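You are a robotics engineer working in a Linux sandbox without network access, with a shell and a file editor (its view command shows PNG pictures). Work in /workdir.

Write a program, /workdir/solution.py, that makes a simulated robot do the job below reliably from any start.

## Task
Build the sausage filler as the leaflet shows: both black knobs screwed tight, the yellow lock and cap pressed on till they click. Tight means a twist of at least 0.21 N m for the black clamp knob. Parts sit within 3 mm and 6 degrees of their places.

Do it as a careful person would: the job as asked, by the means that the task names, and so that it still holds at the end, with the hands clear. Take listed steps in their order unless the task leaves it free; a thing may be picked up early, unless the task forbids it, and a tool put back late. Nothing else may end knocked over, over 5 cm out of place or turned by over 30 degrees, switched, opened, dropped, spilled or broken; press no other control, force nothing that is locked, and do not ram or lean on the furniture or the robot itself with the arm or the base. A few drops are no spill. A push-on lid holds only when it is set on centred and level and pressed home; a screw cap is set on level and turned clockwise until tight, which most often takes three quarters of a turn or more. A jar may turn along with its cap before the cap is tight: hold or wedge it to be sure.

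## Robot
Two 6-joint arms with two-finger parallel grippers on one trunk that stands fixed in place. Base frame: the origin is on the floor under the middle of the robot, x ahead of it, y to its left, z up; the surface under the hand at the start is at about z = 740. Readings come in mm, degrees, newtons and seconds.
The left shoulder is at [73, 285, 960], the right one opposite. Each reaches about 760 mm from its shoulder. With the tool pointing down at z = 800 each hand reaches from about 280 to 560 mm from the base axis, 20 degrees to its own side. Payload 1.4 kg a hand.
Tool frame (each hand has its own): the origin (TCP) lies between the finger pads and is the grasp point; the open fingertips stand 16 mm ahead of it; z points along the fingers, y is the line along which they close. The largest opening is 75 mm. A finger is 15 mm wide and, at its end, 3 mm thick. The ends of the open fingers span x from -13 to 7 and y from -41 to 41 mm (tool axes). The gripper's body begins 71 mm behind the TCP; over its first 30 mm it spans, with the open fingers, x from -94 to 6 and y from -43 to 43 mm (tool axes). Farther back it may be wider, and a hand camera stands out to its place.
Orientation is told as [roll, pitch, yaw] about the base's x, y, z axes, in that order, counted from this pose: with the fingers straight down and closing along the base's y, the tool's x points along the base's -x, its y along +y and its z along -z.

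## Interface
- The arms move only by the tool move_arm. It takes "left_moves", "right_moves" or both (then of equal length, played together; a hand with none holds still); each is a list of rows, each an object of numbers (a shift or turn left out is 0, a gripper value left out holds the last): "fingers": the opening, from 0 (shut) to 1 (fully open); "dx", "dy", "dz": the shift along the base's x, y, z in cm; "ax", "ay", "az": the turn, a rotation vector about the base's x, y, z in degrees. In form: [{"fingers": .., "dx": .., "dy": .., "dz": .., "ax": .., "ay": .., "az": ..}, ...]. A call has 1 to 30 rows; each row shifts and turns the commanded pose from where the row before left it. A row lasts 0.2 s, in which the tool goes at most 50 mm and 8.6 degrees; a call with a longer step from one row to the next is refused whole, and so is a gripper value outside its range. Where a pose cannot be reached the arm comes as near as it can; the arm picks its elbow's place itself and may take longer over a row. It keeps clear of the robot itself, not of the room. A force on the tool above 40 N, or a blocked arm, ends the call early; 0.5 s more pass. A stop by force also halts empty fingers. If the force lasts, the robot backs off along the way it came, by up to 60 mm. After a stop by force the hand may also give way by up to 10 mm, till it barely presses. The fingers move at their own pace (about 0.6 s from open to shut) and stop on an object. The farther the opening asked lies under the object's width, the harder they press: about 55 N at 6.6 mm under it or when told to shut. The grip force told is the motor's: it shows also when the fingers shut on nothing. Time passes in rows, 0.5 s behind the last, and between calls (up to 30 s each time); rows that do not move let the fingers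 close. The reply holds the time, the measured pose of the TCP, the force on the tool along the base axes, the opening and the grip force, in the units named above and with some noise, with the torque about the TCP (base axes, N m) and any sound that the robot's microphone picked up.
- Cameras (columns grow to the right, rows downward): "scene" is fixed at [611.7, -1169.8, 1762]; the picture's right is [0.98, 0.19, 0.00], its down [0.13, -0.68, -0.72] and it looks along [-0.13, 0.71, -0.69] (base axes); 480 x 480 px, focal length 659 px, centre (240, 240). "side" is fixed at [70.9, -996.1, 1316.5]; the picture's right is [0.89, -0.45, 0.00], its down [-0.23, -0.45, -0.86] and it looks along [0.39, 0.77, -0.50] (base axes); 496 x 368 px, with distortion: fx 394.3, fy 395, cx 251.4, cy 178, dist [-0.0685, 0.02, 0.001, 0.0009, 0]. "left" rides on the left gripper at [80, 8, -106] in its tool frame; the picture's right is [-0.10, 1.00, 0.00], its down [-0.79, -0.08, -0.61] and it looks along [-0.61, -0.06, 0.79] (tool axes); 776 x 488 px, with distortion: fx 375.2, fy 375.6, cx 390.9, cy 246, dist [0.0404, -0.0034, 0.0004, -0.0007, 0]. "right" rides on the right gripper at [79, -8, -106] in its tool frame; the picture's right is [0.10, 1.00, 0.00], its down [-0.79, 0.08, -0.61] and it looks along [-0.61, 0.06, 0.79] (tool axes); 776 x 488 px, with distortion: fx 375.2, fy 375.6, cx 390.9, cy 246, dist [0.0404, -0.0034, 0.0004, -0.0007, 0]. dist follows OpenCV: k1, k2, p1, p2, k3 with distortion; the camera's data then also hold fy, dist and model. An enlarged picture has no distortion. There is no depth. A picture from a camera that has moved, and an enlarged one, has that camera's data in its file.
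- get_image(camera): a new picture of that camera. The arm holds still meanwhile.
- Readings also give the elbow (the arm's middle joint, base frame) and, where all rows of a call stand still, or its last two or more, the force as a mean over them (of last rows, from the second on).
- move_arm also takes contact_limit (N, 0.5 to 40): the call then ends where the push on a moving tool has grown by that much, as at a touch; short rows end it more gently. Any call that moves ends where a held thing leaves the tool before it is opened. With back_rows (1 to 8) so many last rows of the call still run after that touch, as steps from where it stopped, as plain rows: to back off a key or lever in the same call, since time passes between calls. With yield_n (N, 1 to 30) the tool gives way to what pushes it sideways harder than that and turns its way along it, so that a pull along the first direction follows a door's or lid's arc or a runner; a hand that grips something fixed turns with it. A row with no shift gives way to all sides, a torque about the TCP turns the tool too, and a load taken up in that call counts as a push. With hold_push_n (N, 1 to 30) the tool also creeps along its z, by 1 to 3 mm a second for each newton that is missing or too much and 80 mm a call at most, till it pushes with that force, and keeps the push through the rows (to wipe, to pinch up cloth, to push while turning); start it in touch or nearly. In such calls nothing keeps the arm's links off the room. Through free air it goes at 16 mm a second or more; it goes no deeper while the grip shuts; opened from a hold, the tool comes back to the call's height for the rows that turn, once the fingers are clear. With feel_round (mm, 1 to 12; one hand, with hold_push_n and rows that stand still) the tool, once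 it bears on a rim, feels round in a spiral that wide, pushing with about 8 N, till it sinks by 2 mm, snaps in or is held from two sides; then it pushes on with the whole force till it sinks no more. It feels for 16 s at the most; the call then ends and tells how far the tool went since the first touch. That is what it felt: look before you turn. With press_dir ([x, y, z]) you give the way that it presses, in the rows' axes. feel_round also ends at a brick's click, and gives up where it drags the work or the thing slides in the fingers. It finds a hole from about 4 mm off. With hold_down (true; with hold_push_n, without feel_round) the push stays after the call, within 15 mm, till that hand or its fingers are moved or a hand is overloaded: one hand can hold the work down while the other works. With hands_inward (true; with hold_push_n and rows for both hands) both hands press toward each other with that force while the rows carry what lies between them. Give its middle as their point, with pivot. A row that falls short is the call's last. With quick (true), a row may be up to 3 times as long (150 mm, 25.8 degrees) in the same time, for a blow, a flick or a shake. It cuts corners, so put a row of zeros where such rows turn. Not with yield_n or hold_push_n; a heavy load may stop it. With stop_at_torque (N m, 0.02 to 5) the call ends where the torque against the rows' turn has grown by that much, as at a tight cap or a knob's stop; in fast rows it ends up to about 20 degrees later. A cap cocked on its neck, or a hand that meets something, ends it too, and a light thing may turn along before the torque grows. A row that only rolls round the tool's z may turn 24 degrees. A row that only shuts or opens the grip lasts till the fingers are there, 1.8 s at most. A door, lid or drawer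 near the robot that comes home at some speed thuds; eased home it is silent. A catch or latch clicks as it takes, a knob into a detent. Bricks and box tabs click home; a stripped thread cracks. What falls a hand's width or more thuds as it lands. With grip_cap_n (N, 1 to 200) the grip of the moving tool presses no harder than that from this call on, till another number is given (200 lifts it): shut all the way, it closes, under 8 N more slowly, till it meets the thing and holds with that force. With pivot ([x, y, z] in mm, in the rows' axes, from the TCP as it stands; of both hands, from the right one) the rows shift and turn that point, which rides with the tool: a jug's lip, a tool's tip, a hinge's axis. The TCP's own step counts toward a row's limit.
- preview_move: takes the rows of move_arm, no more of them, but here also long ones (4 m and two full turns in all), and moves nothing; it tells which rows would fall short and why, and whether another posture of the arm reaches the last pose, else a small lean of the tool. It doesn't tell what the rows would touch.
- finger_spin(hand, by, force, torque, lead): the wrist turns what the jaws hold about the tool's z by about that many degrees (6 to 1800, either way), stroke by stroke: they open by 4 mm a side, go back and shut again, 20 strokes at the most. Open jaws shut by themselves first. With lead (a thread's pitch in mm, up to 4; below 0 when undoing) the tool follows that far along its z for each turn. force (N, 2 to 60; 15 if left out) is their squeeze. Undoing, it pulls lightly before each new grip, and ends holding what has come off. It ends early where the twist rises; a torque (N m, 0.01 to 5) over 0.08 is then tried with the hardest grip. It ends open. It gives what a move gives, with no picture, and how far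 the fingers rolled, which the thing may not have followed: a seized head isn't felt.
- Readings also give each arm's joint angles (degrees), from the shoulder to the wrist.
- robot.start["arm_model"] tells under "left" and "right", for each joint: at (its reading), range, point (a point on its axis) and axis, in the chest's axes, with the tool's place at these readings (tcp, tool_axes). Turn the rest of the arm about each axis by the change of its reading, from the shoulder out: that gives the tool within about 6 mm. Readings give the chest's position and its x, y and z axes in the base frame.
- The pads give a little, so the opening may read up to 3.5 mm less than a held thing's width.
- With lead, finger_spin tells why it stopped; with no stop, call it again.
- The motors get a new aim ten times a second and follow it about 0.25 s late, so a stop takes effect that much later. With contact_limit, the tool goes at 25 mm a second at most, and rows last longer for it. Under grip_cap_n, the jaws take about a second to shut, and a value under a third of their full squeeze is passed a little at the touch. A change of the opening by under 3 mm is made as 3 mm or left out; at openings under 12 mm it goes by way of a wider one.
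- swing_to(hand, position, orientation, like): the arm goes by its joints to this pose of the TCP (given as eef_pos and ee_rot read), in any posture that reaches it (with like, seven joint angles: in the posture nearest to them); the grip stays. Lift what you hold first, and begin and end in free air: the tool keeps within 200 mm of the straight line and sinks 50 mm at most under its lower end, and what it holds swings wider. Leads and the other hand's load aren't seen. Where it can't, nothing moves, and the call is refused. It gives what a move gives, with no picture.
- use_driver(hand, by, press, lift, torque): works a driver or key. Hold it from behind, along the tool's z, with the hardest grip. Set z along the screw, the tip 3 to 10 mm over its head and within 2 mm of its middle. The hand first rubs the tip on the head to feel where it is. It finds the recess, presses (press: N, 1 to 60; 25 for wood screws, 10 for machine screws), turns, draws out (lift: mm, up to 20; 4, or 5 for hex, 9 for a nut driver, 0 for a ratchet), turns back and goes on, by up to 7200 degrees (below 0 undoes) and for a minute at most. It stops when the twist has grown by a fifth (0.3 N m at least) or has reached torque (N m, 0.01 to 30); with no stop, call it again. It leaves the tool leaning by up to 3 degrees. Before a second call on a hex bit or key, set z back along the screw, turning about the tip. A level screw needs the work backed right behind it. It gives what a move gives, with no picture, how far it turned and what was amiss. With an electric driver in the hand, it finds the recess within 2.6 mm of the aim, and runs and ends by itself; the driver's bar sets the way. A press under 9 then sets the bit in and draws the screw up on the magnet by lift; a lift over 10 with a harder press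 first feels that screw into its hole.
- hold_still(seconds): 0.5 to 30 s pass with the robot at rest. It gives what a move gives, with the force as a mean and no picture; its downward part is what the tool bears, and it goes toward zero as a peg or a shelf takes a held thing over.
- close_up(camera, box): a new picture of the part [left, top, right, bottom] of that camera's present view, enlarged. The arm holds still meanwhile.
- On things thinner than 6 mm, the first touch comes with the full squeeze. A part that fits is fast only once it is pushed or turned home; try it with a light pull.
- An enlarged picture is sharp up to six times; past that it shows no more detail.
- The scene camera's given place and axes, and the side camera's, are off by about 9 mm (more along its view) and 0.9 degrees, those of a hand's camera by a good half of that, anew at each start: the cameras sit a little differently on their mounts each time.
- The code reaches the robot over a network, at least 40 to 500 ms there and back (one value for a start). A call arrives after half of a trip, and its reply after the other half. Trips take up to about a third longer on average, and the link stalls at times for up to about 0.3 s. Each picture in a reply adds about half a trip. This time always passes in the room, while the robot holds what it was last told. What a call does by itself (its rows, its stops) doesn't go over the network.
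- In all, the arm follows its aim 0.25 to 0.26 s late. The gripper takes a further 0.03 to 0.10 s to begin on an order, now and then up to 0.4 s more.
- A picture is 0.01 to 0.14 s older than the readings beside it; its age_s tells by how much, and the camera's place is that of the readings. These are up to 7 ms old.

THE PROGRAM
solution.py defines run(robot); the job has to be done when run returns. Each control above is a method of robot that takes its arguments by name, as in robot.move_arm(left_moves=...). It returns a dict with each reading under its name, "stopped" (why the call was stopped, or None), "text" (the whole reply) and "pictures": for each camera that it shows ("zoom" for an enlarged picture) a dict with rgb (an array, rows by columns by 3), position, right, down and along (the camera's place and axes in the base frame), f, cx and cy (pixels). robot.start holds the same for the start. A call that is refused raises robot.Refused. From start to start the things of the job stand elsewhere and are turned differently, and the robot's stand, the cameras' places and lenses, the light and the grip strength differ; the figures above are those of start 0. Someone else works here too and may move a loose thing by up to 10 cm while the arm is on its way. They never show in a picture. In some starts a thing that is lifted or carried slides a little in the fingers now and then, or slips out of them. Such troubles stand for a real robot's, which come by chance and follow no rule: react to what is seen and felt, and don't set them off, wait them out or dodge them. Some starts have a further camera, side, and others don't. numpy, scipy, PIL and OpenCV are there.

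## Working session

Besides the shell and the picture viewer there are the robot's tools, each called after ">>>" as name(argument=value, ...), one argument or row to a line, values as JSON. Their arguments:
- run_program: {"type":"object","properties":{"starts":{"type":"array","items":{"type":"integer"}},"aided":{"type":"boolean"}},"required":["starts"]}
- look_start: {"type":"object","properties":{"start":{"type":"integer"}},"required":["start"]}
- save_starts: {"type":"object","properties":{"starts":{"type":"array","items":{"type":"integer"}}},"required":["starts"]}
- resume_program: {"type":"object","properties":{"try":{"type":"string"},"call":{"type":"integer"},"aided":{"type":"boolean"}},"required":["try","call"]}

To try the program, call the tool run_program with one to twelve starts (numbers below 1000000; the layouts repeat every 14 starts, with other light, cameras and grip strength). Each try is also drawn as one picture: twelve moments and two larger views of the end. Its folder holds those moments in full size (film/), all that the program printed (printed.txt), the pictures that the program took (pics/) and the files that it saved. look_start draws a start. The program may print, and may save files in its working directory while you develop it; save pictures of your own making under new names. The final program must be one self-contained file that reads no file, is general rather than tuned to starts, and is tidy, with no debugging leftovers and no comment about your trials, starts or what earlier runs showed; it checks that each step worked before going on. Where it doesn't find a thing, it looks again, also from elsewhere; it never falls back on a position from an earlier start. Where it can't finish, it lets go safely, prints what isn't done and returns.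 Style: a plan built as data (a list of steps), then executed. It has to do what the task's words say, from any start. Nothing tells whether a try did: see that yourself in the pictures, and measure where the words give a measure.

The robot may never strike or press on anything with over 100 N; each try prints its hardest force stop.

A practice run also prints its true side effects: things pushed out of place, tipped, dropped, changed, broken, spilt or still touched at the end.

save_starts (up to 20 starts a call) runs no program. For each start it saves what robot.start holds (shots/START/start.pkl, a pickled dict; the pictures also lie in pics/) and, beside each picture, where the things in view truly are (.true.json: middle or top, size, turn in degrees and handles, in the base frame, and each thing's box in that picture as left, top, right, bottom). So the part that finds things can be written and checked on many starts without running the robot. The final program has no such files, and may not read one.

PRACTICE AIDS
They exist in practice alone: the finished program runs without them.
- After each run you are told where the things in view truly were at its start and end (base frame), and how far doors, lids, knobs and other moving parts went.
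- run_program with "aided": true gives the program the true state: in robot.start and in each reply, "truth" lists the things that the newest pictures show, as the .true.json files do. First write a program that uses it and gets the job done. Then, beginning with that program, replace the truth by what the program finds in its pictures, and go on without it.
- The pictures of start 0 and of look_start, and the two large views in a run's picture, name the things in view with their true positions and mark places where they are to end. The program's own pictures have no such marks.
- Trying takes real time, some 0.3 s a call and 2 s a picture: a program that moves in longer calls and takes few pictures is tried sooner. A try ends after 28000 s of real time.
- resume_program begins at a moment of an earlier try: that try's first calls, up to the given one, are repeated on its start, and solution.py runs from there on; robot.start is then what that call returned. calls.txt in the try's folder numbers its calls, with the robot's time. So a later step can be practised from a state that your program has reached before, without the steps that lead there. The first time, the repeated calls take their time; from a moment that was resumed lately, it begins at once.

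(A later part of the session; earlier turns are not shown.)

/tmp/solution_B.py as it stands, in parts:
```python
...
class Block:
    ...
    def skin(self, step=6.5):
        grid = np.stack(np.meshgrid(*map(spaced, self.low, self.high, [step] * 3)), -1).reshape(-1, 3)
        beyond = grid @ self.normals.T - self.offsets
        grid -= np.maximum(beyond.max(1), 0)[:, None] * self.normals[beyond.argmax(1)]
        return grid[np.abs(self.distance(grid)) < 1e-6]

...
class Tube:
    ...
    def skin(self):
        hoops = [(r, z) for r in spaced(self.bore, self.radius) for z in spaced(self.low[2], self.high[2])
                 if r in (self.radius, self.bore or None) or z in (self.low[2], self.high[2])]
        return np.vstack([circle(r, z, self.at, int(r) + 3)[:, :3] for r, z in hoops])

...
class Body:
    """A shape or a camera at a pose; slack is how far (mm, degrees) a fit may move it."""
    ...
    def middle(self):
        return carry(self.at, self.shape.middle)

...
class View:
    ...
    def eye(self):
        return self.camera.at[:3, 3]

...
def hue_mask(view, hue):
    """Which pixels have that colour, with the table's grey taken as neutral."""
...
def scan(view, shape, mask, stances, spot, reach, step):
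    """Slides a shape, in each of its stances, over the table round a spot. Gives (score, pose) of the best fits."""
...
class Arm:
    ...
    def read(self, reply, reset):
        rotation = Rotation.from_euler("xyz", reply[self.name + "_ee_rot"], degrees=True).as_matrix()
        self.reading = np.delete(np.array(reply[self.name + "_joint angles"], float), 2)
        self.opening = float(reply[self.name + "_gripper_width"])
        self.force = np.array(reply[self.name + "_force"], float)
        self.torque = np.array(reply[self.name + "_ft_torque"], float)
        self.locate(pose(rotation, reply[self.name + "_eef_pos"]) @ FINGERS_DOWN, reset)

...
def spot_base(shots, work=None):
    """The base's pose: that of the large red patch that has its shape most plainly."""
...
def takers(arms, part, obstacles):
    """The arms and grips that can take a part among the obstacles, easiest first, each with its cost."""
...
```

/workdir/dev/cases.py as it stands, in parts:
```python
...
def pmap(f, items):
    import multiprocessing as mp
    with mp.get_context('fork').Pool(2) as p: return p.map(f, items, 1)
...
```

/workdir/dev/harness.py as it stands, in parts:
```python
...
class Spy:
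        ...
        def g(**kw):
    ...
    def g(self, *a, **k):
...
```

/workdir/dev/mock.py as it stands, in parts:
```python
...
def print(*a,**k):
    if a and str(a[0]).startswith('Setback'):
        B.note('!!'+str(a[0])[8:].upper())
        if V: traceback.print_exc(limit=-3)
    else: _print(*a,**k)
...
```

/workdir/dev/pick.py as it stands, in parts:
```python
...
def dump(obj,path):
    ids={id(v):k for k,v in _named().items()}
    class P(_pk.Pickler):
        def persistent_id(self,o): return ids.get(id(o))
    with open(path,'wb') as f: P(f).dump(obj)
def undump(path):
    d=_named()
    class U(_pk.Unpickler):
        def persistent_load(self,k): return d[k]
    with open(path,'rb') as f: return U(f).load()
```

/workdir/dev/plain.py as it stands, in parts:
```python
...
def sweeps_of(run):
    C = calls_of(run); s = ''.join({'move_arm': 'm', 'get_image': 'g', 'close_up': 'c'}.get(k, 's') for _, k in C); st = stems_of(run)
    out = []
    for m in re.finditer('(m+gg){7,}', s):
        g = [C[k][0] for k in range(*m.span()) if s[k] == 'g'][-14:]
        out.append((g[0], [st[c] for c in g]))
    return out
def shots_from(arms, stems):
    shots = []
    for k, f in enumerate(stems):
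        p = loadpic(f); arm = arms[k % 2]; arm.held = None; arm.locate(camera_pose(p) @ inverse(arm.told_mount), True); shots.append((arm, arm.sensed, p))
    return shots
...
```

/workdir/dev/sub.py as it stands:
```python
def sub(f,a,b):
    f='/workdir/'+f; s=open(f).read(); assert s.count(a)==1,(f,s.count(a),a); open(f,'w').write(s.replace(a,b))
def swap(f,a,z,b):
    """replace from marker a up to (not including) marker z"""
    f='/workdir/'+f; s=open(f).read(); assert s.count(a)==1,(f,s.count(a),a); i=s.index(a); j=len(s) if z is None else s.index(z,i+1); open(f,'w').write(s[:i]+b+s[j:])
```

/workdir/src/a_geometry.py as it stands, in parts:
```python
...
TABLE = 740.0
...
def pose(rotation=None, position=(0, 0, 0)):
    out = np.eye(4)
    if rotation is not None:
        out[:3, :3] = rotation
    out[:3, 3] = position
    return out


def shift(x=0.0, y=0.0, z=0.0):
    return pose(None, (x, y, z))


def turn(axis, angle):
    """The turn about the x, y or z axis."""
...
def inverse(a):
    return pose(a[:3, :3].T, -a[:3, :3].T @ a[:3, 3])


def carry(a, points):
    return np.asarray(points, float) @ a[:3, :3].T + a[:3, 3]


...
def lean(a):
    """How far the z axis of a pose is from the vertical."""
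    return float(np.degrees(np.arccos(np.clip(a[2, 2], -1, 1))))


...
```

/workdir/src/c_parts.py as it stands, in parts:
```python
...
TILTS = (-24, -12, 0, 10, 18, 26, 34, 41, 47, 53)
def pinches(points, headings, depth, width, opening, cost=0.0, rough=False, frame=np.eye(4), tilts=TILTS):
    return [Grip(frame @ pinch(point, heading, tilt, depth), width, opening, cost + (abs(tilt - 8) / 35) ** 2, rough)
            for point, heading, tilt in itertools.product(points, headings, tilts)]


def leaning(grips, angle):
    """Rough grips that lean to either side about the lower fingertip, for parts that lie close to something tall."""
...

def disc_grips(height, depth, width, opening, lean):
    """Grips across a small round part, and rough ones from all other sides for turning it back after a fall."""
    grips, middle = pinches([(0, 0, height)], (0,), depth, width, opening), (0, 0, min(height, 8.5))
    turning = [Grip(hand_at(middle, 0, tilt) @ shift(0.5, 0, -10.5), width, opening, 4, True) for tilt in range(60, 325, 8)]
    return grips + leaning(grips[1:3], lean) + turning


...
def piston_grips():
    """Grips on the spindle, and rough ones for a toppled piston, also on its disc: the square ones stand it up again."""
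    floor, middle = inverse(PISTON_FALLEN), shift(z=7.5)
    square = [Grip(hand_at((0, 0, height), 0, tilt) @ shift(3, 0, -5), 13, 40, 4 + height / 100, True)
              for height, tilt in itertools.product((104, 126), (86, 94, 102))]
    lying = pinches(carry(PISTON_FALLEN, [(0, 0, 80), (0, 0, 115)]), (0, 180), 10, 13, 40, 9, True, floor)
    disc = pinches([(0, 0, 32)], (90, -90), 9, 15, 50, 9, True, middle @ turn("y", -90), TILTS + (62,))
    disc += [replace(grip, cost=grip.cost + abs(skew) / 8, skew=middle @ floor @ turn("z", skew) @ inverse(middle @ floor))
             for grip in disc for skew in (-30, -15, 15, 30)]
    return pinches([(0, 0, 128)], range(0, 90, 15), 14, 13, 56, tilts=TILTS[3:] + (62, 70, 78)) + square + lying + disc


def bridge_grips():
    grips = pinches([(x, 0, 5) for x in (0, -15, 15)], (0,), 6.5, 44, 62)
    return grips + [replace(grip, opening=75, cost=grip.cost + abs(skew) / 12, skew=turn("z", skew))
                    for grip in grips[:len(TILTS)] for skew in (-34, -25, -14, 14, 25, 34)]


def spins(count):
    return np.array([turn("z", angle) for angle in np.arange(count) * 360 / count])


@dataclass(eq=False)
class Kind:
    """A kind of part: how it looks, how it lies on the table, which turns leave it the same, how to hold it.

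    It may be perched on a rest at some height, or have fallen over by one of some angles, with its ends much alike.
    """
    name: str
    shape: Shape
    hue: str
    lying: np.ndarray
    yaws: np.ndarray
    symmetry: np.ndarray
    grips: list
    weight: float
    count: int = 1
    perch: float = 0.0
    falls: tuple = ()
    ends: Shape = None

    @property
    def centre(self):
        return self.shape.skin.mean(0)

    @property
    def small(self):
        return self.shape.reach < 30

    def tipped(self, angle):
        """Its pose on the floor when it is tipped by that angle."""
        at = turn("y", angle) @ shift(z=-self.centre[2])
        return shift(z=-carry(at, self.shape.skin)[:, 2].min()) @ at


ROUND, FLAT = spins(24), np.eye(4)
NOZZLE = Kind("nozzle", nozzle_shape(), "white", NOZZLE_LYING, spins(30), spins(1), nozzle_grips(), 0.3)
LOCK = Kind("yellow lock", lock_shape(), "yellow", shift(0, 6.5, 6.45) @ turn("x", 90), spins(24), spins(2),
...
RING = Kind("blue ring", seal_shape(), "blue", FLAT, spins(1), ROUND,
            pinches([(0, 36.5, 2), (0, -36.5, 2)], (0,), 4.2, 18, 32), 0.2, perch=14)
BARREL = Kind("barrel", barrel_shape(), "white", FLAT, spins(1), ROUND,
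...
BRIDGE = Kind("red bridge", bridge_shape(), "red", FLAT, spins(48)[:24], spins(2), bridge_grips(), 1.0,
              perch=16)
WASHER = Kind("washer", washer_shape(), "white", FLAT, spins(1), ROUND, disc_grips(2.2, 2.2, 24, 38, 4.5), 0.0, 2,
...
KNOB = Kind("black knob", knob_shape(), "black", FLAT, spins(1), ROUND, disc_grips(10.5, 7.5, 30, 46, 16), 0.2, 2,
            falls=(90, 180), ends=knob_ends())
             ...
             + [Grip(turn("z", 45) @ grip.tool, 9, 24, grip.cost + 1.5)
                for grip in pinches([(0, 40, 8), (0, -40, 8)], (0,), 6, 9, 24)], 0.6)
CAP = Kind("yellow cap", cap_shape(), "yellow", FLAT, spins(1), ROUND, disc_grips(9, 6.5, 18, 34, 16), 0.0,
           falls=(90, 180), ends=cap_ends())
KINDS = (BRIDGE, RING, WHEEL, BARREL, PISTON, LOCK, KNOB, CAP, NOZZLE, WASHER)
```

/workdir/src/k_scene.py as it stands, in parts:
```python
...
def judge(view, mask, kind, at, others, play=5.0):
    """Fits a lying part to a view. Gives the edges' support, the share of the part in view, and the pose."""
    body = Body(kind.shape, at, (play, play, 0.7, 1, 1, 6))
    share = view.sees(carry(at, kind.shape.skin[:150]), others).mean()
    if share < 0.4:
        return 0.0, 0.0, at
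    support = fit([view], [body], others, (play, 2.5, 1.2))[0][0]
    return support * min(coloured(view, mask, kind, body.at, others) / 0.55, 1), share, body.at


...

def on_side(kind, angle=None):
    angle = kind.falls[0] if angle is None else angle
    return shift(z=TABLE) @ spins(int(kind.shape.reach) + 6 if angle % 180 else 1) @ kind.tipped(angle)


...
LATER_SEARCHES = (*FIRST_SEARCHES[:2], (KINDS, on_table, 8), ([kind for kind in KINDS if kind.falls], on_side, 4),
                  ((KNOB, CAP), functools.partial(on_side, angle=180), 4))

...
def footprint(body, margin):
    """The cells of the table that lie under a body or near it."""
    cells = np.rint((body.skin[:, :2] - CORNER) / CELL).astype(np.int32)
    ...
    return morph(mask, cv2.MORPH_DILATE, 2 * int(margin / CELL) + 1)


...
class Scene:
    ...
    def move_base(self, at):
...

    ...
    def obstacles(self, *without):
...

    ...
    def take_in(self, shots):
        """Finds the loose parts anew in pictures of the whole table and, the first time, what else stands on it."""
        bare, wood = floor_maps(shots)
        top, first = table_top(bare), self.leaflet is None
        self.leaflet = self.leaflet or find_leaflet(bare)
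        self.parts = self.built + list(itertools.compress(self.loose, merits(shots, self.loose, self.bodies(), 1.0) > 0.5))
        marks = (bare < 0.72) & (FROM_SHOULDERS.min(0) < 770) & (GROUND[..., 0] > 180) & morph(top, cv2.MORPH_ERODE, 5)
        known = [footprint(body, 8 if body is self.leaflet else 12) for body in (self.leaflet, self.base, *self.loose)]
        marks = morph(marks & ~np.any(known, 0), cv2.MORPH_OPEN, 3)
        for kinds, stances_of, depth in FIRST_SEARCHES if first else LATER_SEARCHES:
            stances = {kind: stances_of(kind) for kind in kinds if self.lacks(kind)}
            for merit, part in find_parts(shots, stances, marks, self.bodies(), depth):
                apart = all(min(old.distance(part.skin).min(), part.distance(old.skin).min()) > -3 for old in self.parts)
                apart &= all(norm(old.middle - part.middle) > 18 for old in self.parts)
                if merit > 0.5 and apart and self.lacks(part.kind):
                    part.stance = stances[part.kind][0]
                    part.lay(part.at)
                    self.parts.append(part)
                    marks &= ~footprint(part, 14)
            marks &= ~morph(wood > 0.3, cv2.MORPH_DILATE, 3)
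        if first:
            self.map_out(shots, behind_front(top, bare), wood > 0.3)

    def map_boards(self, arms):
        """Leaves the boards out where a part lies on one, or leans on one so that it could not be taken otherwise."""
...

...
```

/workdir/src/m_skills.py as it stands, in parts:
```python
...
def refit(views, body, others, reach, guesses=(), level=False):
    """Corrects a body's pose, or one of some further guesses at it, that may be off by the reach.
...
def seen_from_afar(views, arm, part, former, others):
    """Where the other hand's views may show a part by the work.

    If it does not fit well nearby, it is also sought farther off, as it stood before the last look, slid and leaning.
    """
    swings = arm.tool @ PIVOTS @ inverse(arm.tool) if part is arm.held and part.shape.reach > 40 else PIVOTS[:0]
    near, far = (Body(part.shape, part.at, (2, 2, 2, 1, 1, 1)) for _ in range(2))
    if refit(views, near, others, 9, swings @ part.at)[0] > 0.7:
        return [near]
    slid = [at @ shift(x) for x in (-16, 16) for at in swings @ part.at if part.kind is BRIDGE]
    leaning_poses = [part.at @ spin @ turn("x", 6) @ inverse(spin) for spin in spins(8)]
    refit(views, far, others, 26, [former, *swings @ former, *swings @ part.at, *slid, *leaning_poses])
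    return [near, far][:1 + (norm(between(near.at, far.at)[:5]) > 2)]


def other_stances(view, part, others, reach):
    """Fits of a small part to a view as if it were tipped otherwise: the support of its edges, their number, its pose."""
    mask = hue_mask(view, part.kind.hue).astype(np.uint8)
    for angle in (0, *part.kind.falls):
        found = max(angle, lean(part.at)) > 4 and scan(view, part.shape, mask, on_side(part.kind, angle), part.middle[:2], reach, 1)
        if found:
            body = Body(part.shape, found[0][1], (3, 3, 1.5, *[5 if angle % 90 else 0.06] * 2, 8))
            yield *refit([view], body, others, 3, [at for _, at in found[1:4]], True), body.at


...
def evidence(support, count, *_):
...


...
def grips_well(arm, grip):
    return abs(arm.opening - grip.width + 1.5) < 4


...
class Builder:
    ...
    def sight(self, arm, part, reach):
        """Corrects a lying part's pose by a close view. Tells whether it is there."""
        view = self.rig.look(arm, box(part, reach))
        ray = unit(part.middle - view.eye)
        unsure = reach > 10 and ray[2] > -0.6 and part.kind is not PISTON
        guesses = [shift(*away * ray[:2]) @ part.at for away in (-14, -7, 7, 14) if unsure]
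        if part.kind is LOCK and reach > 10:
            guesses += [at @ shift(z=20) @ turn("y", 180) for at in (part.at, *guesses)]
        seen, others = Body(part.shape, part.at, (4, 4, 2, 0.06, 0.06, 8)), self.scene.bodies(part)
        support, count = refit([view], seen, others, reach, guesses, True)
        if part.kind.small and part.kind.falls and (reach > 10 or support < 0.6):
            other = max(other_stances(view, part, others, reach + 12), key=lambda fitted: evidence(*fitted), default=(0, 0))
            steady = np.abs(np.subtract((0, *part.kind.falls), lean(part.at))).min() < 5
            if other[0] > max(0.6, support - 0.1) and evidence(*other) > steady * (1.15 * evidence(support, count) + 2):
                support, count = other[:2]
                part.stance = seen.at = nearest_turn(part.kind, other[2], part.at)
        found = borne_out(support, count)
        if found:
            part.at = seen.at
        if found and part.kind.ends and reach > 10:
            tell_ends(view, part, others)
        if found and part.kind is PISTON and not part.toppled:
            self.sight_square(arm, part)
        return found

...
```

View /tmp/m.png

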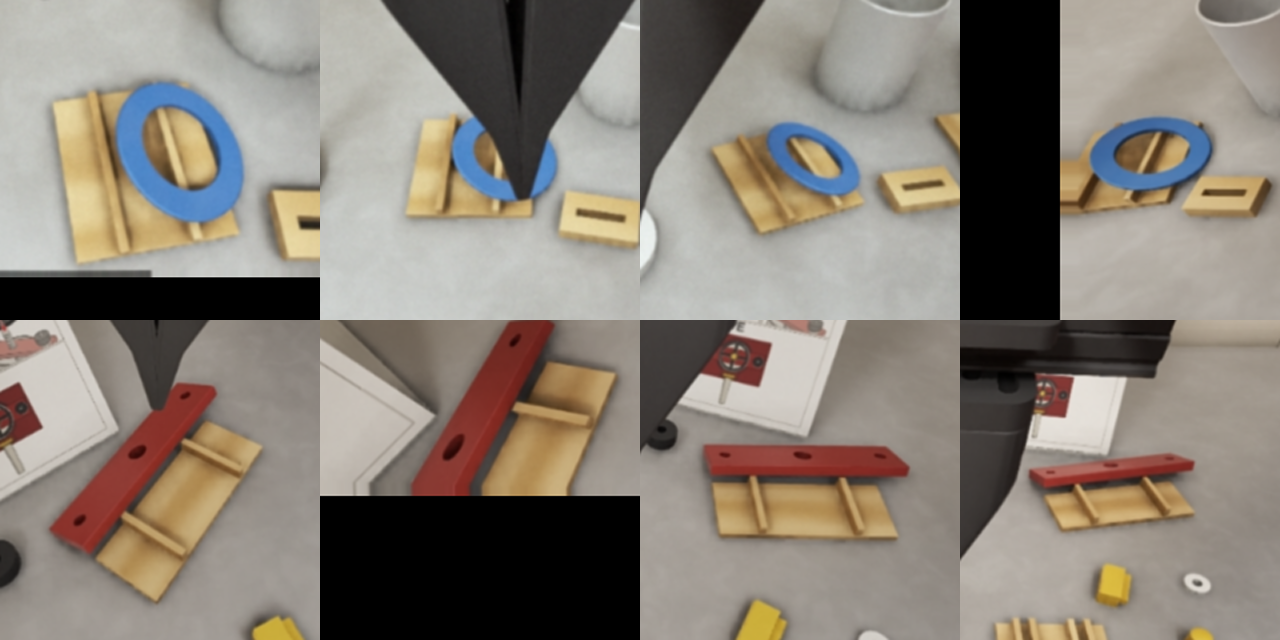

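```bash
cd /workdir && sed -n 833,842p runs/054_start70/log.txt | cut -c1-210; echo; grep -n -A7 "!!!! .*piston has slipped" runs/046_start52/log.txt runs/043_start39/log.txt | cut -c1-200 | cut -d: -f2- ; echo; grep -n "stopped in row" runs/054_start72/log.txt | cut -c1-200; awk '$1>=642 && $1<=780' runs/054_start72/log.txt | grep -v "drive\|MOVED" | cut -c1-215 | head -60
```

```text
1362 2750.8  !!!! Setback: the barrel has slipped from the fingers. call < call < <genexpr> < send < follow < follow < rise < grasp < take < park < uncover < fetch < drop_part < do
1362 2750.8  back_out
1366 2761.6   lay_down Move(left tilt 18->18 cost 1.7) [ -4.2  43.5 108.1]
1368 2766.2     ! swing_to {'hand': 'left', 'position': [540.8643610472876, 191.43944709870112, 919.9904625004572], 'orientation': [-4.646176943074275, -25.30606057670368, 1.4685182476066194], 'like': [12.04315
1368 2766.2    drive left [12.5 40.2 71.1 51.5 95.  15.6] -> True q [13. 39. 71. 51. 95. 16.] F [10. -2.  1.]
1370 2771.3     glide left [546.2 192.4 863.2] free=False -> True miss [ 0.1  1.5  1.  -0.   0.1  0.2] F [ 2. -2.  5.]
1372 2775.3    let_go left . 40.00 -> None 
1373 2775.3    sight left barrel 16 -> True sup 0.44/126 no truth
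1375 2781.3    ! swing_to {'hand': 'left', 'position': [233.83490828124405, 461.8657243962747, 1031.2305000006868], 'orientation': [1.1893486584247719, -10.595241203408165, 11.696819203532986], 'like': [-40.742
1375 2781.3   drive left [-40.   -5.1  97.4  81.7  90.5 -25. ] -> True q [-40.  -5.  98.  81.  91. -25.] F [3. 2. 3.]

373: 390  765.0  !!!! Setback: the piston has slipped from the fingers. call < <genexpr> < send < follow < follow < drive < travel < bring < fit_part < do
runs/046_start52/log.txt-374- 390  765.0  back_out
 'left', 'position': [218.04986451648986, 450.6385282263792, 1032.9094621243096], 'orientation': [0.9428055576287339, -5.616494351267162,
runs/046_start52/log.txt-376- 396  777.2   drive left [-40.   -5.1  97.4  81.7  90.5 -25. ] -> True q [-40.  -5.  97.  82.  90. -25.] F [4. 1. 2.]
 'right', 'position': [229.07112064903902, -463.34715851675287, 1028.2144602560302], 'orientation': [-4.025367949840291, -7.3487145456770
runs/046_start52/log.txt-378- 398  779.4   drive right [-40.   -5.1  97.4  81.7  90.5 -25. ] -> True q [-40.  -5.  98.  81.  90. -25.] F [ 2. -3.  2.]
runs/046_start52/log.txt-379- 398  779.4  look_round
runs/046_start52/log.txt-380- 420  811.2  =look_round -> None base err [ 5.4  1.2  0.   0.   0.  -0.2] at [395.4 -31.3] yaw 24 lacks ['piston']
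--
295: 324  694.2  !!!! Setback: the piston has slipped from the fingers. call < <genexpr> < send < follow < follow < rise < grasp < fit_part < do
runs/043_start39/log.txt-296- 324  694.2  back_out
runs/043_start39/log.txt-297- 329  707.5   drive left [-40.   -5.1  97.4  81.7  90.5 -25. ] -> True q [-40.  -5.  96.  83.  91. -26.] F [5. 3. 3.]
 'right', 'position': [210.2365101619386, -456.13819158145554, 1031.8770197882527], 'orientation': [-2.646245678855994, -3.96821514222151
runs/043_start39/log.txt-299- 331  712.1   drive right [-40.   -5.1  97.4  81.7  90.5 -25. ] -> True q [-40.  -5.  98.  82.  91. -25.] F [ 5. -3.  4.]
runs/043_start39/log.txt-300- 331  712.1  look_round
runs/043_start39/log.txt-301- 353  747.6  =look_round -> None base err [ 1.5 -3.   0.   0.   0.   0.6] at [ 441.4 -238. ] yaw -100 lacks ['piston', 'yellow cap']
runs/043_start39/log.txt-302- 353  747.6  fit_part fit_part piston

448: 646 1503.4   ! move_arm {} stopped in row 16 (right hand): the force on the tool passed its limit at 40 N (the readings are from after the stop); the commanded pose is now the measured one
 642 1494.0  !!!! Setback: the barrel was let slip from 77 mm. call < <genexpr> < send < follow < follow < rise < grasp < take < fetch < drop_part < do
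 642 1494.0  back_out
 646 1503.4   ! move_arm {} stopped in row 16 (right hand): the force on the tool passed its limit at 40 N (the readings are from after the stop); the commanded pose is now the measured one
 646 1503.4   lay_down Move(right tilt 47->47 cost 4.8) [ -5.8 -43.5 106.4]
 648 1507.8     ! swing_to {'hand': 'right', 'position': [676.0998529095225, -75.70863106390652, 943.9270896869255], 'orientation': [11.955577532343815, -55.23143656939213, -8.47815082155613], 'like': [22.2643921066
 650 1514.1     glide right [694.  -80.7 883.2] free=False -> True miss [ 1.8  0.9  3.4  0.3 -0.5 -0. ] F [ 0. -0.  2.]
 652 1518.6    let_go right . 40.00 -> None 
 653 1518.6    sight right barrel 16 -> False sup 0.38/64 err [34.7 15.6  0. ] on base est [334.9 132.7  55. ] true [297.7 119.6  55. ] tilt 0.0/0 yaw -1.1/101.0
 653 1518.6  !!!! Setback: the barrel is not where it was. make_sure < lay_down < back_out < do
 653 1518.6  back_out
 660 1536.8    ! swing_to {'hand': 'right', 'position': [236.56791914458262, -463.39714465980694, 1029.4635719710727], 'orientation': [-1.671016488070215, -10.415220938033148, -15.292854027308367], 'like': [-40.3973
 660 1536.8  look_round
 683 1580.4  =look_round -> None base err [ 1.2 -1.3  0.   0.   0.  -1.1] at [ 399.7 -196.3] yaw 5 lacks []
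 683 1580.4  #### after look barrel [(0, array([684., -45., 795.]))] true [(0, [682, -45, 795])]
 683 1580.4  fetch drop_part barrel
 683 1580.4   uncover Kind(name='barrel', shape=<<run_path>.Shape object at 0x7fc8
 683 1580.4   take barrel Move(right tilt 53->53 cost 5.3)
 686 1597.9     ! swing_to {'hand': 'right', 'position': [670.338114736006, -73.6008128343992, 884.0769848290765], 'orientation': [7.58974859454731, -53.88568224134302, -3.726154474288192], 'like': [22.8429504629274
 687 1597.9    sight right barrel 16 -> True sup 0.71/106 err [ 4.6 -3.8  3.4] on base est [298.5 122.3  58.4] true [297.7 119.6  55. ] tilt 0.0/0 yaw -2.2/101.0
 688 1601.6    glide right [679.3 -92.1 865. ] -> True miss [ 1.  -0.8 -2.4  0.  -0.1 -0.1] F [-1. -0.  3.]
 689 1601.6    sight right barrel 5 -> True sup 0.71/110 err [ 5.3 -5.   2.8] on base est [299.1 121.1  57.8] true [297.7 119.6  55. ] tilt 0.1/0 yaw -1.3/101.0
 689 1601.6    grasp right barrel . 40.00
 691 1606.0     settle right [680.6 -93.3 864.4] [0. 0. 0.] 2.00 2 -> None miss [-1.1  1.2 -2.7 -0.1  0.3  0.3] F [-0.  1.  3.]
 692 1608.8     glide right [680.6 -93.3 848.4] 6 -> True miss [-0.9  0.4  0.9 -0.  -0.2  0.2] F [-3. -2.  2.]
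 695 1614.0     settle right [680.6 -93.3 848.4] [0. 0. 0.] 2.20 3 -> None miss [ 1.8 -0.6  1.9 -0.2 -0.4 -0.4] F [ 6.  2. -4.]
 696 1615.3  !!!! Setback: the fingers missed the barrel. grasp < take < fetch < drop_part < do
 696 1615.3  back_out
 703 1632.4    ! swing_to {'hand': 'right', 'position': [236.57804194671624, -463.8658664390902, 1028.109277588273], 'orientation': [-1.5429355434270708, -10.21545069856334, -15.351043792037837], 'like': [-40.498818
 703 1632.4  look_round
 726 1676.4  =look_round -> None base err [-1.1  2.7  0.   0.   0.  -0.3] at [ 397.4 -192.3] yaw 6 lacks ['barrel']
 726 1676.4  #### after look barrel [] true [(0, [674, -43, 795])]
 726 1676.4  fetch drop_part barrel
 726 1676.4   uncover Kind(name='barrel', shape=<<run_path>.Shape object at 0x7fc8
 728 1709.3     ! swing_to {'hand': 'right', 'position': [243.0137229713723, -467.45854406224134, 1031.057082604818], 'orientation': [-2.6061892292665805, -9.911936171327197, -15.791869872763828], 'like': [-39.48852
 728 1709.3    look_round
 750 1751.5    =look_round -> None base err [-1.2  1.7  0.   0.   0.  -0.6] at [ 397.3 -193.4] yaw 5 lacks []
 750 1751.5    #### after look barrel [(0, array([675., -46., 795.]))] true [(0, [674, -43, 795])]
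 750 1751.5   take barrel Move(right tilt 47->47 cost 5.0)
 753 1768.4     ! swing_to {'hand': 'right', 'position': [633.6213764323554, -3.7474227729016434, 894.2100699254901], 'orientation': [3.40442674020641, -51.96007100368778, 44.57585411212723], 'like': [23.13648798751
 754 1768.4    sight right barrel 16 -> True sup 0.66/98 err [ 4.4 -1.6  3.7] on base est [294.  121.4  58.7] true [289.9 122.4  55. ] tilt 0.0/0 yaw 42.4/110.0
 755 1771.8    glide right [644.8 -16.4 866.1] -> True miss [ 2.8  0.2  5.6  0.4 -0.8 -0.1] F [-5. -3.  1.]
 756 1771.8    sight right barrel 5 -> True sup 0.64/107 err [ 4.7 -1.2  3.4] on base est [294.2 121.8  58.4] true [289.9 122.4  55. ] tilt 0.0/0 yaw 40.1/110.0
 756 1771.8    grasp right barrel . 40.00
 758 1777.2     settle right [646.2 -14.7 865.9] [0. 0. 0.] 2.00 2 -> None miss [ 0.2  2.   2.3  0.1 -0.4  0.2] F [ 9.  2. -1.]
 759 1779.7     glide right [646.2 -14.7 849.9] 6 -> True miss [-1.6  0.8 -1.2 -0.3  0.4  0.2] F [ 0. -1.  3.]
 759 1779.7     settle right [646.2 -14.7 849.9] [0. 0. 0.] 2.20 3 -> None miss [-1.6  0.8 -1.2 -0.3  0.4  0.2] F [ 0. -1.  3.]
 762 1784.2     sight_held right 6 -> True sup 0.92/95 open 4.2 err [ 6.9 -3.   7.3] tilt 2.0
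 762 1784.2   =take -> True opening 4.2
 762 1784.2  lay_down Move(right tilt 47->47 cost 5.0) [ -5.8  43.5 106.4]
 764 1788.2    ! swing_to {'hand': 'right', 'position': [641.4858396409414, -15.098828872384445, 944.4799725617618], 'orientation': [-2.125436235999207, -56.04398226654332, 49.02572417776853], 'like': [22.0409467729
 766 1793.8    glide right [639.9 -20.6 855.6] free=False -> True miss [ 2.1  0.2  4.2  0.1 -0.6 -0.1] F [-3. -0.  2.]
 768 1798.1   let_go right . 40.00 -> None 
 769 1798.1   sight right barrel 16 -> False sup 0.42/99 err [ 9.  -1.8  0. ] on base est [290.4 119.6  55. ] true [281.7 121.2  55. ] tilt 0.0/0 yaw 45.4/113.0
 769 1798.1  !!!! Setback: the barrel is not where it was. make_sure < lay_down < drop_part < do
 769 1798.1  back_out
 776 1816.5    ! swing_to {'hand': 'right', 'position': [235.83747829844495, -467.4303014277577, 1029.9067733250072], 'orientation': [-2.775421609190651, -10.040854398083075, -15.235169012627614], 'like': [-40.43205
 776 1816.5  look_round
```

```bash
cd /workdir && grep -h "sight \(left\|right\) \(blue ring\|red bridge\|hand wheel\) 16" runs/048_*/log.txt runs/054_*/log.txt | sed 's/.*sight [a-z]* //; s/ err.*tilt/ t/; s/yaw.*//; s/16 -> //; s/ no truth//' | awk '{print $1,$2,$3,$5,$7}' | sort -k1,2 -k4,4 | awk '{k=$1" "$2; a[k]=a[k]" "$4($3=="True"?"":"F")($5!=""&&$5!~/\/0$/?"("$5")":"")} END{for(k in a) print k":"a[k]}'; grep -n "!!!!" -B12 runs/054_start75/log.txt | grep -v drive | cut -c1-220 | head -50
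```

```text
blue ring: 0.47/205(0.0/4) 0.50/202(0.0/4) 0.70/214 0.72/195 0.72/216 0.76/215 0.79/197 0.81/216 0.82/216 0.84/215 0.84/216 0.84/216 0.84/216 0.85/215 0.85/216 0.86/216 0.86/216 0.87/215 0.87/216 0.88/197 0.88/215 0.89/214 0.90/200 0.90/204 0.91/201
red bridge: 0.64/132 0.74/140 0.77/141 0.80/140 0.81/134 0.83/134 0.86/135 0.86/137 0.87/108 0.87/132 0.87/136 0.87/141 0.87/147 0.87/171 0.88/106 0.88/137 0.88/141 0.89/107 0.89/113 0.89/126 0.89/137 0.89/141 0.90/130 0.90/133 0.90/134 0.90/141 0.90/141 0.91/121 0.91/141 0.92/112 0.92/144 0.94/167
hand wheel: 0.15/281F 0.72/275 0.75/269 0.75/269 0.78/278 0.79/273 0.80/275 0.81/282 0.82/253 0.82/266 0.82/275 0.82/278 0.83/267 0.83/272 0.83/276 0.84/270 0.84/282 0.84/285 0.85/272 0.85/282 0.86/270 0.86/275 0.86/275 0.87/264 0.87/269 0.87/278 0.87/285 0.88/273 0.88/281 0.88/281 0.88/284 0.89/277 0.89/281 0.89/284 0.90/279 0.90/283 0.91/265 0.91/269 0.92/284 0.93/283
486- 525 1179.4       ! swing_to {'hand': 'right', 'position': [213.98711697313425, -455.62178867216596, 1031.3359240894642], 'orientation': [-2.4849575935056905, -4.250233224481128, -19.373572089970175], 'like': [-40.55
488- 527 1184.9       ! swing_to {'hand': 'left', 'position': [214.8872813656213, 456.09725290066933, 1032.2074895751252], 'orientation': [1.9299033877222502, -4.933852832632373, 12.59228972832899], 'like': [-40.34146515
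490- 527 1184.9      look_round
491- 550 1223.9      =look_round -> None base err [-1.2  4.9  0.   0.   0.   0.5] at [434.8 426.8] yaw -10 lacks []
492- 550 1223.9     park washer step=fit_part washer
493- 550 1223.9      take washer Move(left tilt 52->50 cost 9.2 rough)
494- 553 1254.9        ! swing_to {'hand': 'left', 'position': [721.0615115725731, 251.44028784690676, 778.9258514649744], 'orientation': [21.90282826514601, -46.97016176677713, -64.39099898909264], 'like': [0.0788037996
496- 554 1254.9       sight left washer 16 -> True sup 0.82/90 err [ 218.  -167.9 -174.7] on base est [ 319.4 -130.9    6.3] true [ 72.4  -0.1 181. ] tilt 23.7/1 yaw -34.3/-5.0
497- 554 1254.9      =take -> False opening 38.1
498: 554 1254.9  !!!! Setback: the washer cannot be moved. park < fetch < bring < fit_part < do
--
816-1084 2532.1 do fit_part hand wheel
817-1084 2532.1  fit_part fit_part hand wheel
818-1084 2532.1   left_at_work fit_part hand wheel
819-1084 2532.1   bring fit_part hand wheel
820-1084 2532.1    fetch fit_part hand wheel
821-1084 2532.1     uncover Kind(name='hand wheel', shape=<<run_path>.Shape object at 0x
822-1084 2532.1     take hand wheel Move(left tilt 18->18 cost 2.3)
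823-1086 2536.0       ! swing_to {'hand': 'left', 'position': [215.91114920690492, 460.72827419982593, 1032.9632051324259], 'orientation': [3.2649602898211536, -5.627258210211704, 12.425965715245315], 'like': [-40.419889
825-1089 2544.0       ! swing_to {'hand': 'left', 'position': [394.8027492185846, -31.73628089657756, 799.3007110902054], 'orientation': [-0.4598993553069466, -18.034346507343173, -19.678210070625983], 'like': [45.091449
827-1090 2544.0      sight left hand wheel 16 -> False sup 0.15/281 err [-14.7  54.9  -0. ] on base est [  44.8 -453.1    9.2] true [  73.8 -500.     7. ] tilt 0.0/0 yaw -18.0/-20.0
828:1090 2544.0  !!!! Setback: the hand wheel is not where it was. make_sure < take < fetch < bring < fit_part < do
```

```bash
cd /workdir && grep -h "sight_held [a-z]* [0-9]* ->" runs/04[68]_*/log.txt runs/054_*/log.txt | sed 's/.*open //' | awk '$1<9{print $1}' | sort -n | tr '\n' ' '; echo; grep -h "gripper_width" runs/054_start7[26]/replies.txt | awk '$2<3{print $2}' | sort -n | uniq -c | tr '\n' ' '; awk '$1>=525 && $1<=700' runs/054_start75/log.txt | grep -v "drive\|swing_to\|glide\|settle" | cut -c1-200 | head -50
```

```text
3.0 3.3 3.4 3.4 3.4 3.4 3.4 3.4 3.4 3.4 3.5 3.5 3.5 3.5 3.5 3.5 3.5 3.5 3.5 3.5 3.5 3.5 3.5 3.5 3.5 3.5 3.6 3.6 3.6 3.6 3.6 3.6 3.6 3.6 3.6 3.6 3.7 3.7 3.7 3.7 3.7 3.7 3.7 3.7 3.7 3.8 3.8 3.8 3.8 3.8 4.2 4.2 4.2 4.3 4.3 4.5 4.5 4.6 4.6 4.6 4.6 4.8 4.9 5.0 5.0 5.0 5.0 5.1 5.1 6.4 6.4 6.4 6.4 6.5 6.5 6.6 6.7 6.8 6.8 6.8 6.9 6.9 7.0 7.0 7.0 7.3 
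   1332 0.0  527 1184.9      look_round
 550 1223.9      =look_round -> None base err [-1.2  4.9  0.   0.   0.   0.5] at [434.8 426.8] yaw -10 lacks []
 550 1223.9     park washer step=fit_part washer
 550 1223.9      take washer Move(left tilt 52->50 cost 9.2 rough)
 554 1254.9       sight left washer 16 -> True sup 0.82/90 err [ 218.  -167.9 -174.7] on base est [ 319.4 -130.9    6.3] true [ 72.4  -0.1 181. ] tilt 23.7/1 yaw -34.3/-5.0
 554 1254.9      =take -> False opening 38.1
 554 1254.9  !!!! Setback: the washer cannot be moved. park < fetch < bring < fit_part < do
 554 1254.9  back_out
 561 1274.1  look_round
 584 1313.6  =look_round -> None base err [-2.5  5.7  0.   0.   0.   0.9] at [433.5 427.6] yaw -10 lacks ['washer']
 584 1313.6  fit_part fit_part washer
 584 1313.6   left_at_work fit_part washer
 589 1349.3    watch left [-72.1   0.  203. ] 38 -> None right
 593 1349.3     compare left washer [-72.1   0.  182.9] None False -> False sup 0.73/2128 0.92/20 true [ 72.4  -0.1 181. ] relerr [-144.5    0.1   -0. ] base [-2.5  5.7  0.   0.9] tilt 0.0/1 yaw 30.0/
 597 1349.3     compare left washer [-72.1   0.  185.4] None False -> False sup 0.73/2128 0.87/18 true [ 72.4  -0.1 181. ] relerr [-144.5    0.1    2.5] base [-2.5  5.7  0.   0.9] tilt 0.0/1 yaw 30.0/
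 599 1368.8     watch left [-72.1   0.  180.9] 0 -> None right
 603 1368.8     compare left washer [-72.1   0.  182.9] None True -> False sup 0.73/2103 0.32/56 true [ 72.4  -0.1 181. ] relerr [-144.5    0.1   -0. ] base [-2.5  5.7  0.   0.9] tilt 0.0/1 yaw 30.0/6
 607 1368.8     compare left washer [-72.1   0.  185.4] None True -> False sup 0.73/2047 0.29/354 true [ 72.4  -0.1 181. ] relerr [-144.5    0.1    2.5] base [-2.5  5.7  0.   0.9] tilt 0.0/1 yaw 30.0/
 607 1368.8    inspect left washer . -> False hue 0.10/50 0.14/50 0.31/54 0.44/54
 607 1368.8   bring fit_part washer
 607 1368.8    fetch fit_part washer
 607 1368.8     uncover Kind(name='washer', shape=<<run_path>.Shape object at 0x7f26
 611 1390.6      look_round
 634 1429.8      =look_round -> None base err [-1.3  4.3  0.   0.   0.   0.6] at [434.6 426.2] yaw -10 lacks ['washer']
 634 1429.8      park hand wheel .
 634 1429.8       take hand wheel Move(right tilt 26->26 cost 4.1)
 638 1459.4        sight right hand wheel 16 -> True sup 0.83/267 err [-0.5 -2.7  1.4] on base est [ 300.4 -655.4    8.4] true [ 304.8 -645.6    7. ] tilt 0.0/0 yaw -60.5/-62.0
 640 1462.3        sight right hand wheel 5 -> True sup 0.84/246 err [-1.2 -2.6  1.2] on base est [ 299.7 -655.4    8.2] true [ 304.8 -645.6    7. ] tilt 0.0/0 yaw -60.3/-62.0
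 640 1462.3        grasp right hand wheel . 40.00
 647 1474.4         sight_held right 6 -> True sup 0.89/203 open 6.8 err [-0.  -2.3  1.7] tilt 0.9
 647 1474.4       =take -> True opening 6.8
 647 1474.4       lay_down Move(right tilt 26->26 cost 4.1) [ 24.7 -31.9  19.1]
 653 1489.5        let_go right . 40.00 -> None 
 654 1489.5        sight right hand wheel 16 -> True sup 0.91/265 err [-2.7 -2.1  0.5] on base est [  46.5 -453.4    7.5] true [  51.2 -446.3    7. ] tilt 0.0/0 yaw -18.0/-19.0
 656 1496.3      look_round
 679 1535.4      =look_round -> None base err [ 2.6  4.2  0.   0.   0.  -0.2] at [438.5 426.1] yaw -11 lacks []
 679 1535.4     park washer step=fit_part washer
 679 1535.4      take washer Move(right tilt 34->34 cost 3.2)
 683 1553.1       sight right washer 16 -> True sup 0.98/107 err [ 0.3 -2.4  1.3] on base est [ 340.8 -663.1    3.3] true [ 339.7 -657.2    2. ] tilt 0.0/0 yaw 0.0/-45.0
 685 1557.0       sight right washer 5 -> True sup 0.95/104 err [-0.4 -3.   1.3] on base est [ 340.2 -663.8    3.3] true [ 339.7 -657.2    2. ] tilt 0.0/0 yaw 0.0/-45.0
 685 1557.0       grasp right washer . 40.00
 689 1564.0        sight_held right 6 -> True sup 0.94/79 open 23.0 err [ 0.2 -3.1  1.4] tilt 0.7
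 689 1564.0      =take -> True opening 23.0
 689 1564.0      lay_down Move(right tilt 34->34 cost 3.2) [-4.7  0.  16.7]
 695 1580.5       let_go right . 40.00 -> None 
 696 1580.5       sight right washer 16 -> True sup 0.94/106 err [-1.6 -1.1  0.4] on base est [ -62.7 -446.8    2.4] true [ -61.  -440.6    2. ] tilt 0.0/0 yaw 48.6/3.0
 696 1580.5     take washer Move(left tilt 10->10 cost 1.3)
 698 1589.6       MOVED hand wheel [401.0, -26.0, 747.0] [413.0, -83.0, 747.0]
```

View /workdir/runs/054_start75/ov/0554_sight.jpg

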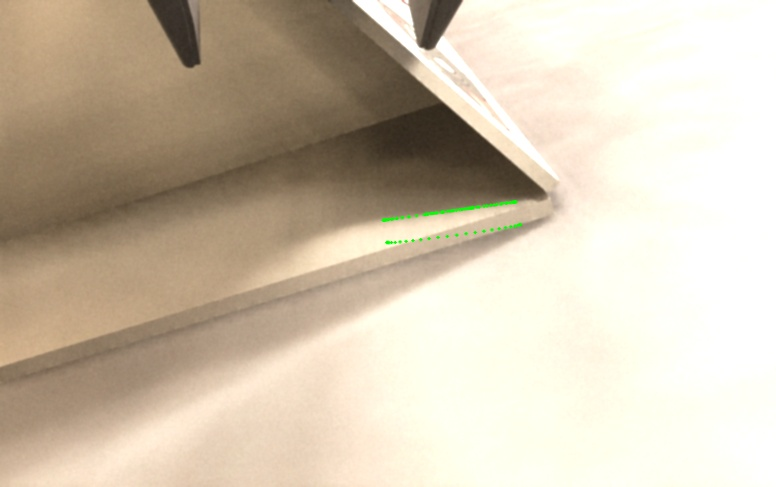

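```bash
cd /workdir && export OMP_NUM_THREADS=1 OPENBLAS_NUM_THREADS=1 && cp -r src /tmp/src_bak14 && python3 - <<'E'
exec(open('dev/sub.py').read())
sub('src/m_skills.py','''    return abs(arm.opening - grip.width + 1.5) < 4''','''    return arm.opening > 1.5 and abs(arm.opening - grip.width + 1.5) < 4''')
# kinds
sub('src/c_parts.py','''    It may be perched on a rest at some height, or have fallen over by one of some angles, with its ends much alike.
    """''','''    It may be perched on a rest at some height, or have fallen over by one of some angles, with its ends much alike.
    A flat one may come to lie propped on something, at one of some slants.
    """''')
sub('src/c_parts.py','''    ends: Shape = None

''','''    ends: Shape = None
    slants: tuple = ()

''')
sub('src/c_parts.py','''    def tipped(self, angle):
        """Its pose on the floor when it is tipped by that angle."""
        at = turn("y", angle) @ shift(z=-self.centre[2])
        return shift(z=-carry(at, self.shape.skin)[:, 2].min()) @ at
''','''    def grounded(self, at):
        return shift(z=-carry(at, self.shape.skin)[:, 2].min()) @ at

    def tipped(self, angle):
        """Its pose on the floor when it is tipped by that angle."""
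        return self.grounded(turn("y", angle) @ shift(z=-self.centre[2]))
''')
sub('src/c_parts.py','''def spins(count):
    return np.array([turn("z", angle) for angle in np.arange(count) * 360 / count])
''','''def spins(count):
    return np.array([turn("z", angle) for angle in np.arange(count) * 360 / count])


def slanting(angle):
    """Turns that tilt a thing by that angle, to all sides."""
    return tuple(spin @ turn("x", angle) @ inverse(spin) for spin in spins(8))
''')
sub('src/c_parts.py','''4.2, 18, 32), 0.2, perch=14)''','''4.2, 18, 32), 0.2, perch=14, slants=slanting(13))''')
sub('src/c_parts.py','''              perch=16)''','''              perch=16, slants=(*slanting(30)[::4], *slanting(6)[2::4]))''')
sub('src/c_parts.py','''(0,), 6, 9, 24)], 0.6)''','''(0,), 6, 9, 24)], 0.6, slants=slanting(13))''')
sub('src/c_parts.py','''def bridge_grips():
    grips = pinches([(x, 0, 5) for x in (0, -15, 15)], (0,), 6.5, 44, 62)
    return grips + [replace(grip, opening=75, cost=grip.cost + abs(skew) / 12, skew=turn("z", skew))
                    for grip in grips[:len(TILTS)] for skew in (-34, -25, -14, 14, 25, 34)]
''','''def bridge_grips():
    """Grips across the bridge, also askew, and rough, shallow ones for when it lies on a long edge."""
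    grips, shallow = pinches([(x, 0, 5) for x in (0, -15, 15)], (0,), 6.5, 44, 62), pinches([(0, 0, 7)], (0,), 4, 44, 56, 3, True)
    return grips + askew(grips[:len(TILTS)], FLAT, (14, 25, 34), 75) + shallow + leaning(shallow, 10)
''')
sub('src/c_parts.py','''    disc += [replace(grip, cost=grip.cost + abs(skew) / 8, skew=middle @ floor @ turn("z", skew) @ inverse(middle @ floor))
             for grip in disc for skew in (-30, -15, 15, 30)]
''','''    disc += askew(disc, middle @ floor, (15, 30), 50)
''')
sub('src/c_parts.py','''def disc_grips(''','''def askew(grips, axis, angles, opening):
    """Grips that come in turned about an upright axis, by these angles to either side."""
    return [replace(grip, opening=opening, cost=grip.cost + abs(angle) / 12, skew=axis @ turn("z", angle) @ inverse(axis))
            for grip in grips for angle in (*np.negative(angles), *angles)]


def disc_grips(''')
sub('src/c_parts.py','''ROUND, FLAT = spins(24), np.eye(4)
''','''ROUND, FLAT = spins(24), np.eye(4)
''')
sub('src/m_skills.py','''    leaning_poses = [part.at @ spin @ turn("x", 6) @ inverse(spin) for spin in spins(8)]
    refit(views, far, others, 26, [former, *swings @ former, *swings @ part.at, *slid, *leaning_poses])''','''    refit(views, far, others, 26, [former, *swings @ former, *swings @ part.at, *slid, *part.at @ slanting(6)])''')
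# scene
sub('src/k_scene.py','''    body = Body(kind.shape, at, (play, play, 0.7, 1, 1, 6))
''','''    body = Body(kind.shape, at, (play, play, 0.7, *[7 if kind.slants and lean(at) > 3 else 1] * 2, 6))
''')
sub('src/k_scene.py','''def on_side(kind, angle=None):''','''def propped(kind):
    return np.vstack([shift(z=TABLE) @ kind.yaws @ kind.grounded(slant) for slant in kind.slants])


def on_side(kind, angle=None):''')
sub('src/k_scene.py','''                  ((KNOB, CAP), functools.partial(on_side, angle=180), 4))''','''                  ((KNOB, CAP), functools.partial(on_side, angle=180), 4), ([kind for kind in KINDS if kind.slants], propped, 3))''')
sub('src/k_scene.py','''                    part.stance = stances[part.kind][0]
''','''                    part.stance = part.at if stances_of is propped else stances[part.kind][0]
''')
sub('src/k_scene.py','''        known = [footprint(body, 8 if body is self.leaflet else 12) for body in (self.leaflet, self.base, *self.loose)]
''','''        known = [footprint(self.leaflet, 8 if first else 24), *(footprint(body, 12) for body in (self.base, *self.loose))]
''')
# sight
sub('src/m_skills.py','''    """Fits of a small part to a view as if it were tipped otherwise: the support of its edges, their number, its pose."""
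    mask = hue_mask(view, part.kind.hue).astype(np.uint8)
    for angle in (0, *part.kind.falls):
        found = max(angle, lean(part.at)) > 4 and scan(view, part.shape, mask, on_side(part.kind, angle), part.middle[:2], reach, 1)
''','''    """Fits of a part to a view as if it lay slanting or tipped otherwise: the support of its edges, their number, its pose."""
    if part.kind.slants:
        body = Body(part.shape, part.at, (5, 5, 5, 6, 6, 8))
        yield *refit([view], body, others, reach, part.at @ slanting(7)[::2]), body.at
    mask = hue_mask(view, part.kind.hue).astype(np.uint8)
    for angle in (0, *part.kind.falls) if part.kind.small and part.kind.falls else ():
        stances = on_side(part.kind, angle)
        found = max(angle, lean(part.at)) > 4 and scan(view, part.shape, mask, stances, part.middle[:2], reach + 12, 1)
''')
sub('src/m_skills.py','''        if part.kind.small and part.kind.falls and (reach > 10 or support < 0.6):
            other = max(other_stances(view, part, others, reach + 12), key=lambda fitted: evidence(*fitted), default=(0, 0))
''','''        if (support < 0.7 or lean(part.at) > 3) if part.kind.slants else (support < 0.6 or reach > 10):
            other = max(other_stances(view, part, others, reach), key=lambda fitted: evidence(*fitted), default=(0, 0))
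''')
E
grep -n "^def inverse" -A6 src/a_geometry.py; grep -n "^def lean" -A4 src/a_geometry.py
cat > /tmp/r2.py <<'E'
exec(open('/workdir/dev/plain.py').read())
run='/workdir/runs/054_start70'; sw=dict(sweeps_of(run))
_fp=find_parts; OUT=[]
def fp(shots,stances,marks,others,depth):
    t=time.process_time(); r=_fp(shots,stances,marks,others,depth)
    if r: OUT.append('d%d %.0fs '%(depth,time.process_time()-t)+' '.join('%s@%.0f(%.0f,%.0f,%.0f)%.2f'%(p.kind.name[-4:],lean(p.at),*p.middle,m) for m,p in r[:5]))
    return r
find_parts=fp
def one(n):
    arms,S,w,a=undump(run+'/cases/%04d_look_round.pkl'%n); c=min(c for c in sw if c>n); OUT.clear()
    shots=shots_from(arms,sw[c]); S.move_base(spot_base(shots)); S.take_in(shots); S.map_boards(arms); dump((arms,S),'/tmp/prop_%d.pkl'%n); res=['%d '%n+' | '.join(OUT)]
    for a in arms: a.opening=0
    for p in S.loose:
        if p.kind.slants and lean(p.at)>1:
            T=list(itertools.islice(takers(arms,p,S.obstacles()),40)); res.append('   %s lean %.0f up %s low %.1f takers %d %s'%(p.kind.name,lean(p.at),p.at[2,:3]*10,p.skin[:,2].min()-TABLE,len(T),[(a.name,round(c,1),g.rough) for a,g,c in T[:3]]))
    return '\n'.join(res)
for r in pmap(one,[643,720,786,930,1195,1520]): print(r)
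E
time python3 /tmp/r2.py
```

```text
59:def inverse(a):
60-    return pose(a[:3, :3].T, -a[:3, :3].T @ a[:3, 3])
61-
62-
63-def carry(a, points):
64-    return np.asarray(points, float) @ a[:3, :3].T + a[:3, 3]
65-
95:def lean(a):
96-    """How far the z axis of a pose is from the vertical."""
97-    return float(np.degrees(np.arccos(np.clip(a[2, 2], -1, 1))))
98-
99-
643 d3 2s ring@18(431,247,752)0.66
   blue ring lean 18 up [-0.5  3.1  9.5] low -3.9 takers 23 [('left', np.float64(1.1), False), ('left', np.float64(1.0), False), ('left', np.float64(0.6), False)]
720 d2 2s ston@0(398,458,829)0.57 | d3 2s ring@16(432,245,752)0.75 ring@18(426,245,752)0.58 ring@3(434,255,752)0.36
   blue ring lean 16 up [-0.7  2.6  9.6] low -1.7 takers 23 [('left', np.float64(0.9), False), ('left', np.float64(0.8), False), ('left', np.float64(0.6), False)]
786 d2 3s idge@0(417,-38,761)0.39 ring@1(436,244,756)0.30 | d3 11s ring@18(431,247,752)0.65 idge@21(630,-400,755)0.63
   blue ring lean 18 up [-0.5  3.1  9.5] low -3.9 takers 23 [('left', np.float64(1.1), False), ('left', np.float64(1.0), False), ('left', np.float64(0.6), False)]
   red bridge lean 21 up [0.2 3.6 9.3] low 1.6 takers 0 []
930 d2 4s idge@1(418,-33,761)0.33 idge@1(428,-32,761)0.28 idge@0(464,-122,761)0.19 | d8 8s ring@1(441,244,742)0.00 | d3 11s ring@18(429,244,752)0.66 idge@21(632,-400,755)0.61 idge@4(427,-38,754)0.38 idge@3(421,-37,754)0.36 ring@12(442,237,752)0.23
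   blue ring lean 18 up [-0.5  3.1  9.5] low -4.2 takers 20 [('left', np.float64(1.1), False), ('left', np.float64(1.0), False), ('left', np.float64(0.6), False)]
   red bridge lean 21 up [-0.   3.6  9.3] low 2.7 takers 0 []
1195 d2 3s idge@1(446,-154,761)0.20 | d3 10s ring@18(431,247,752)0.63 idge@21(628,-401,755)0.62 idge@4(449,-149,754)0.20
   blue ring lean 18 up [-0.5  3.1  9.5] low -4.0 takers 23 [('left', np.float64(1.1), False), ('left', np.float64(1.0), False), ('left', np.float64(0.6), False)]
   red bridge lean 21 up [0.1 3.6 9.3] low 2.4 takers 0 []
1520 d2 4s ston@1(376,477,829)0.61 idge@0(417,-39,761)0.38 idge@2(425,-43,761)0.36 ring@0(436,244,756)0.31 | d3 12s ring@17(435,244,752)0.65 idge@21(630,-400,755)0.62 ring@18(427,245,752)0.62
   blue ring lean 17 up [-0.2  2.9  9.6] low -2.8 takers 22 [('left', np.float64(1.1), False), ('left', np.float64(1.0), False), ('left', np.float64(0.6), False)]
   red bridge lean 21 up [0.1 3.6 9.3] low 1.7 takers 0 []
real	1m0.257s
user	1m51.445s
sys	0m0.584s
```

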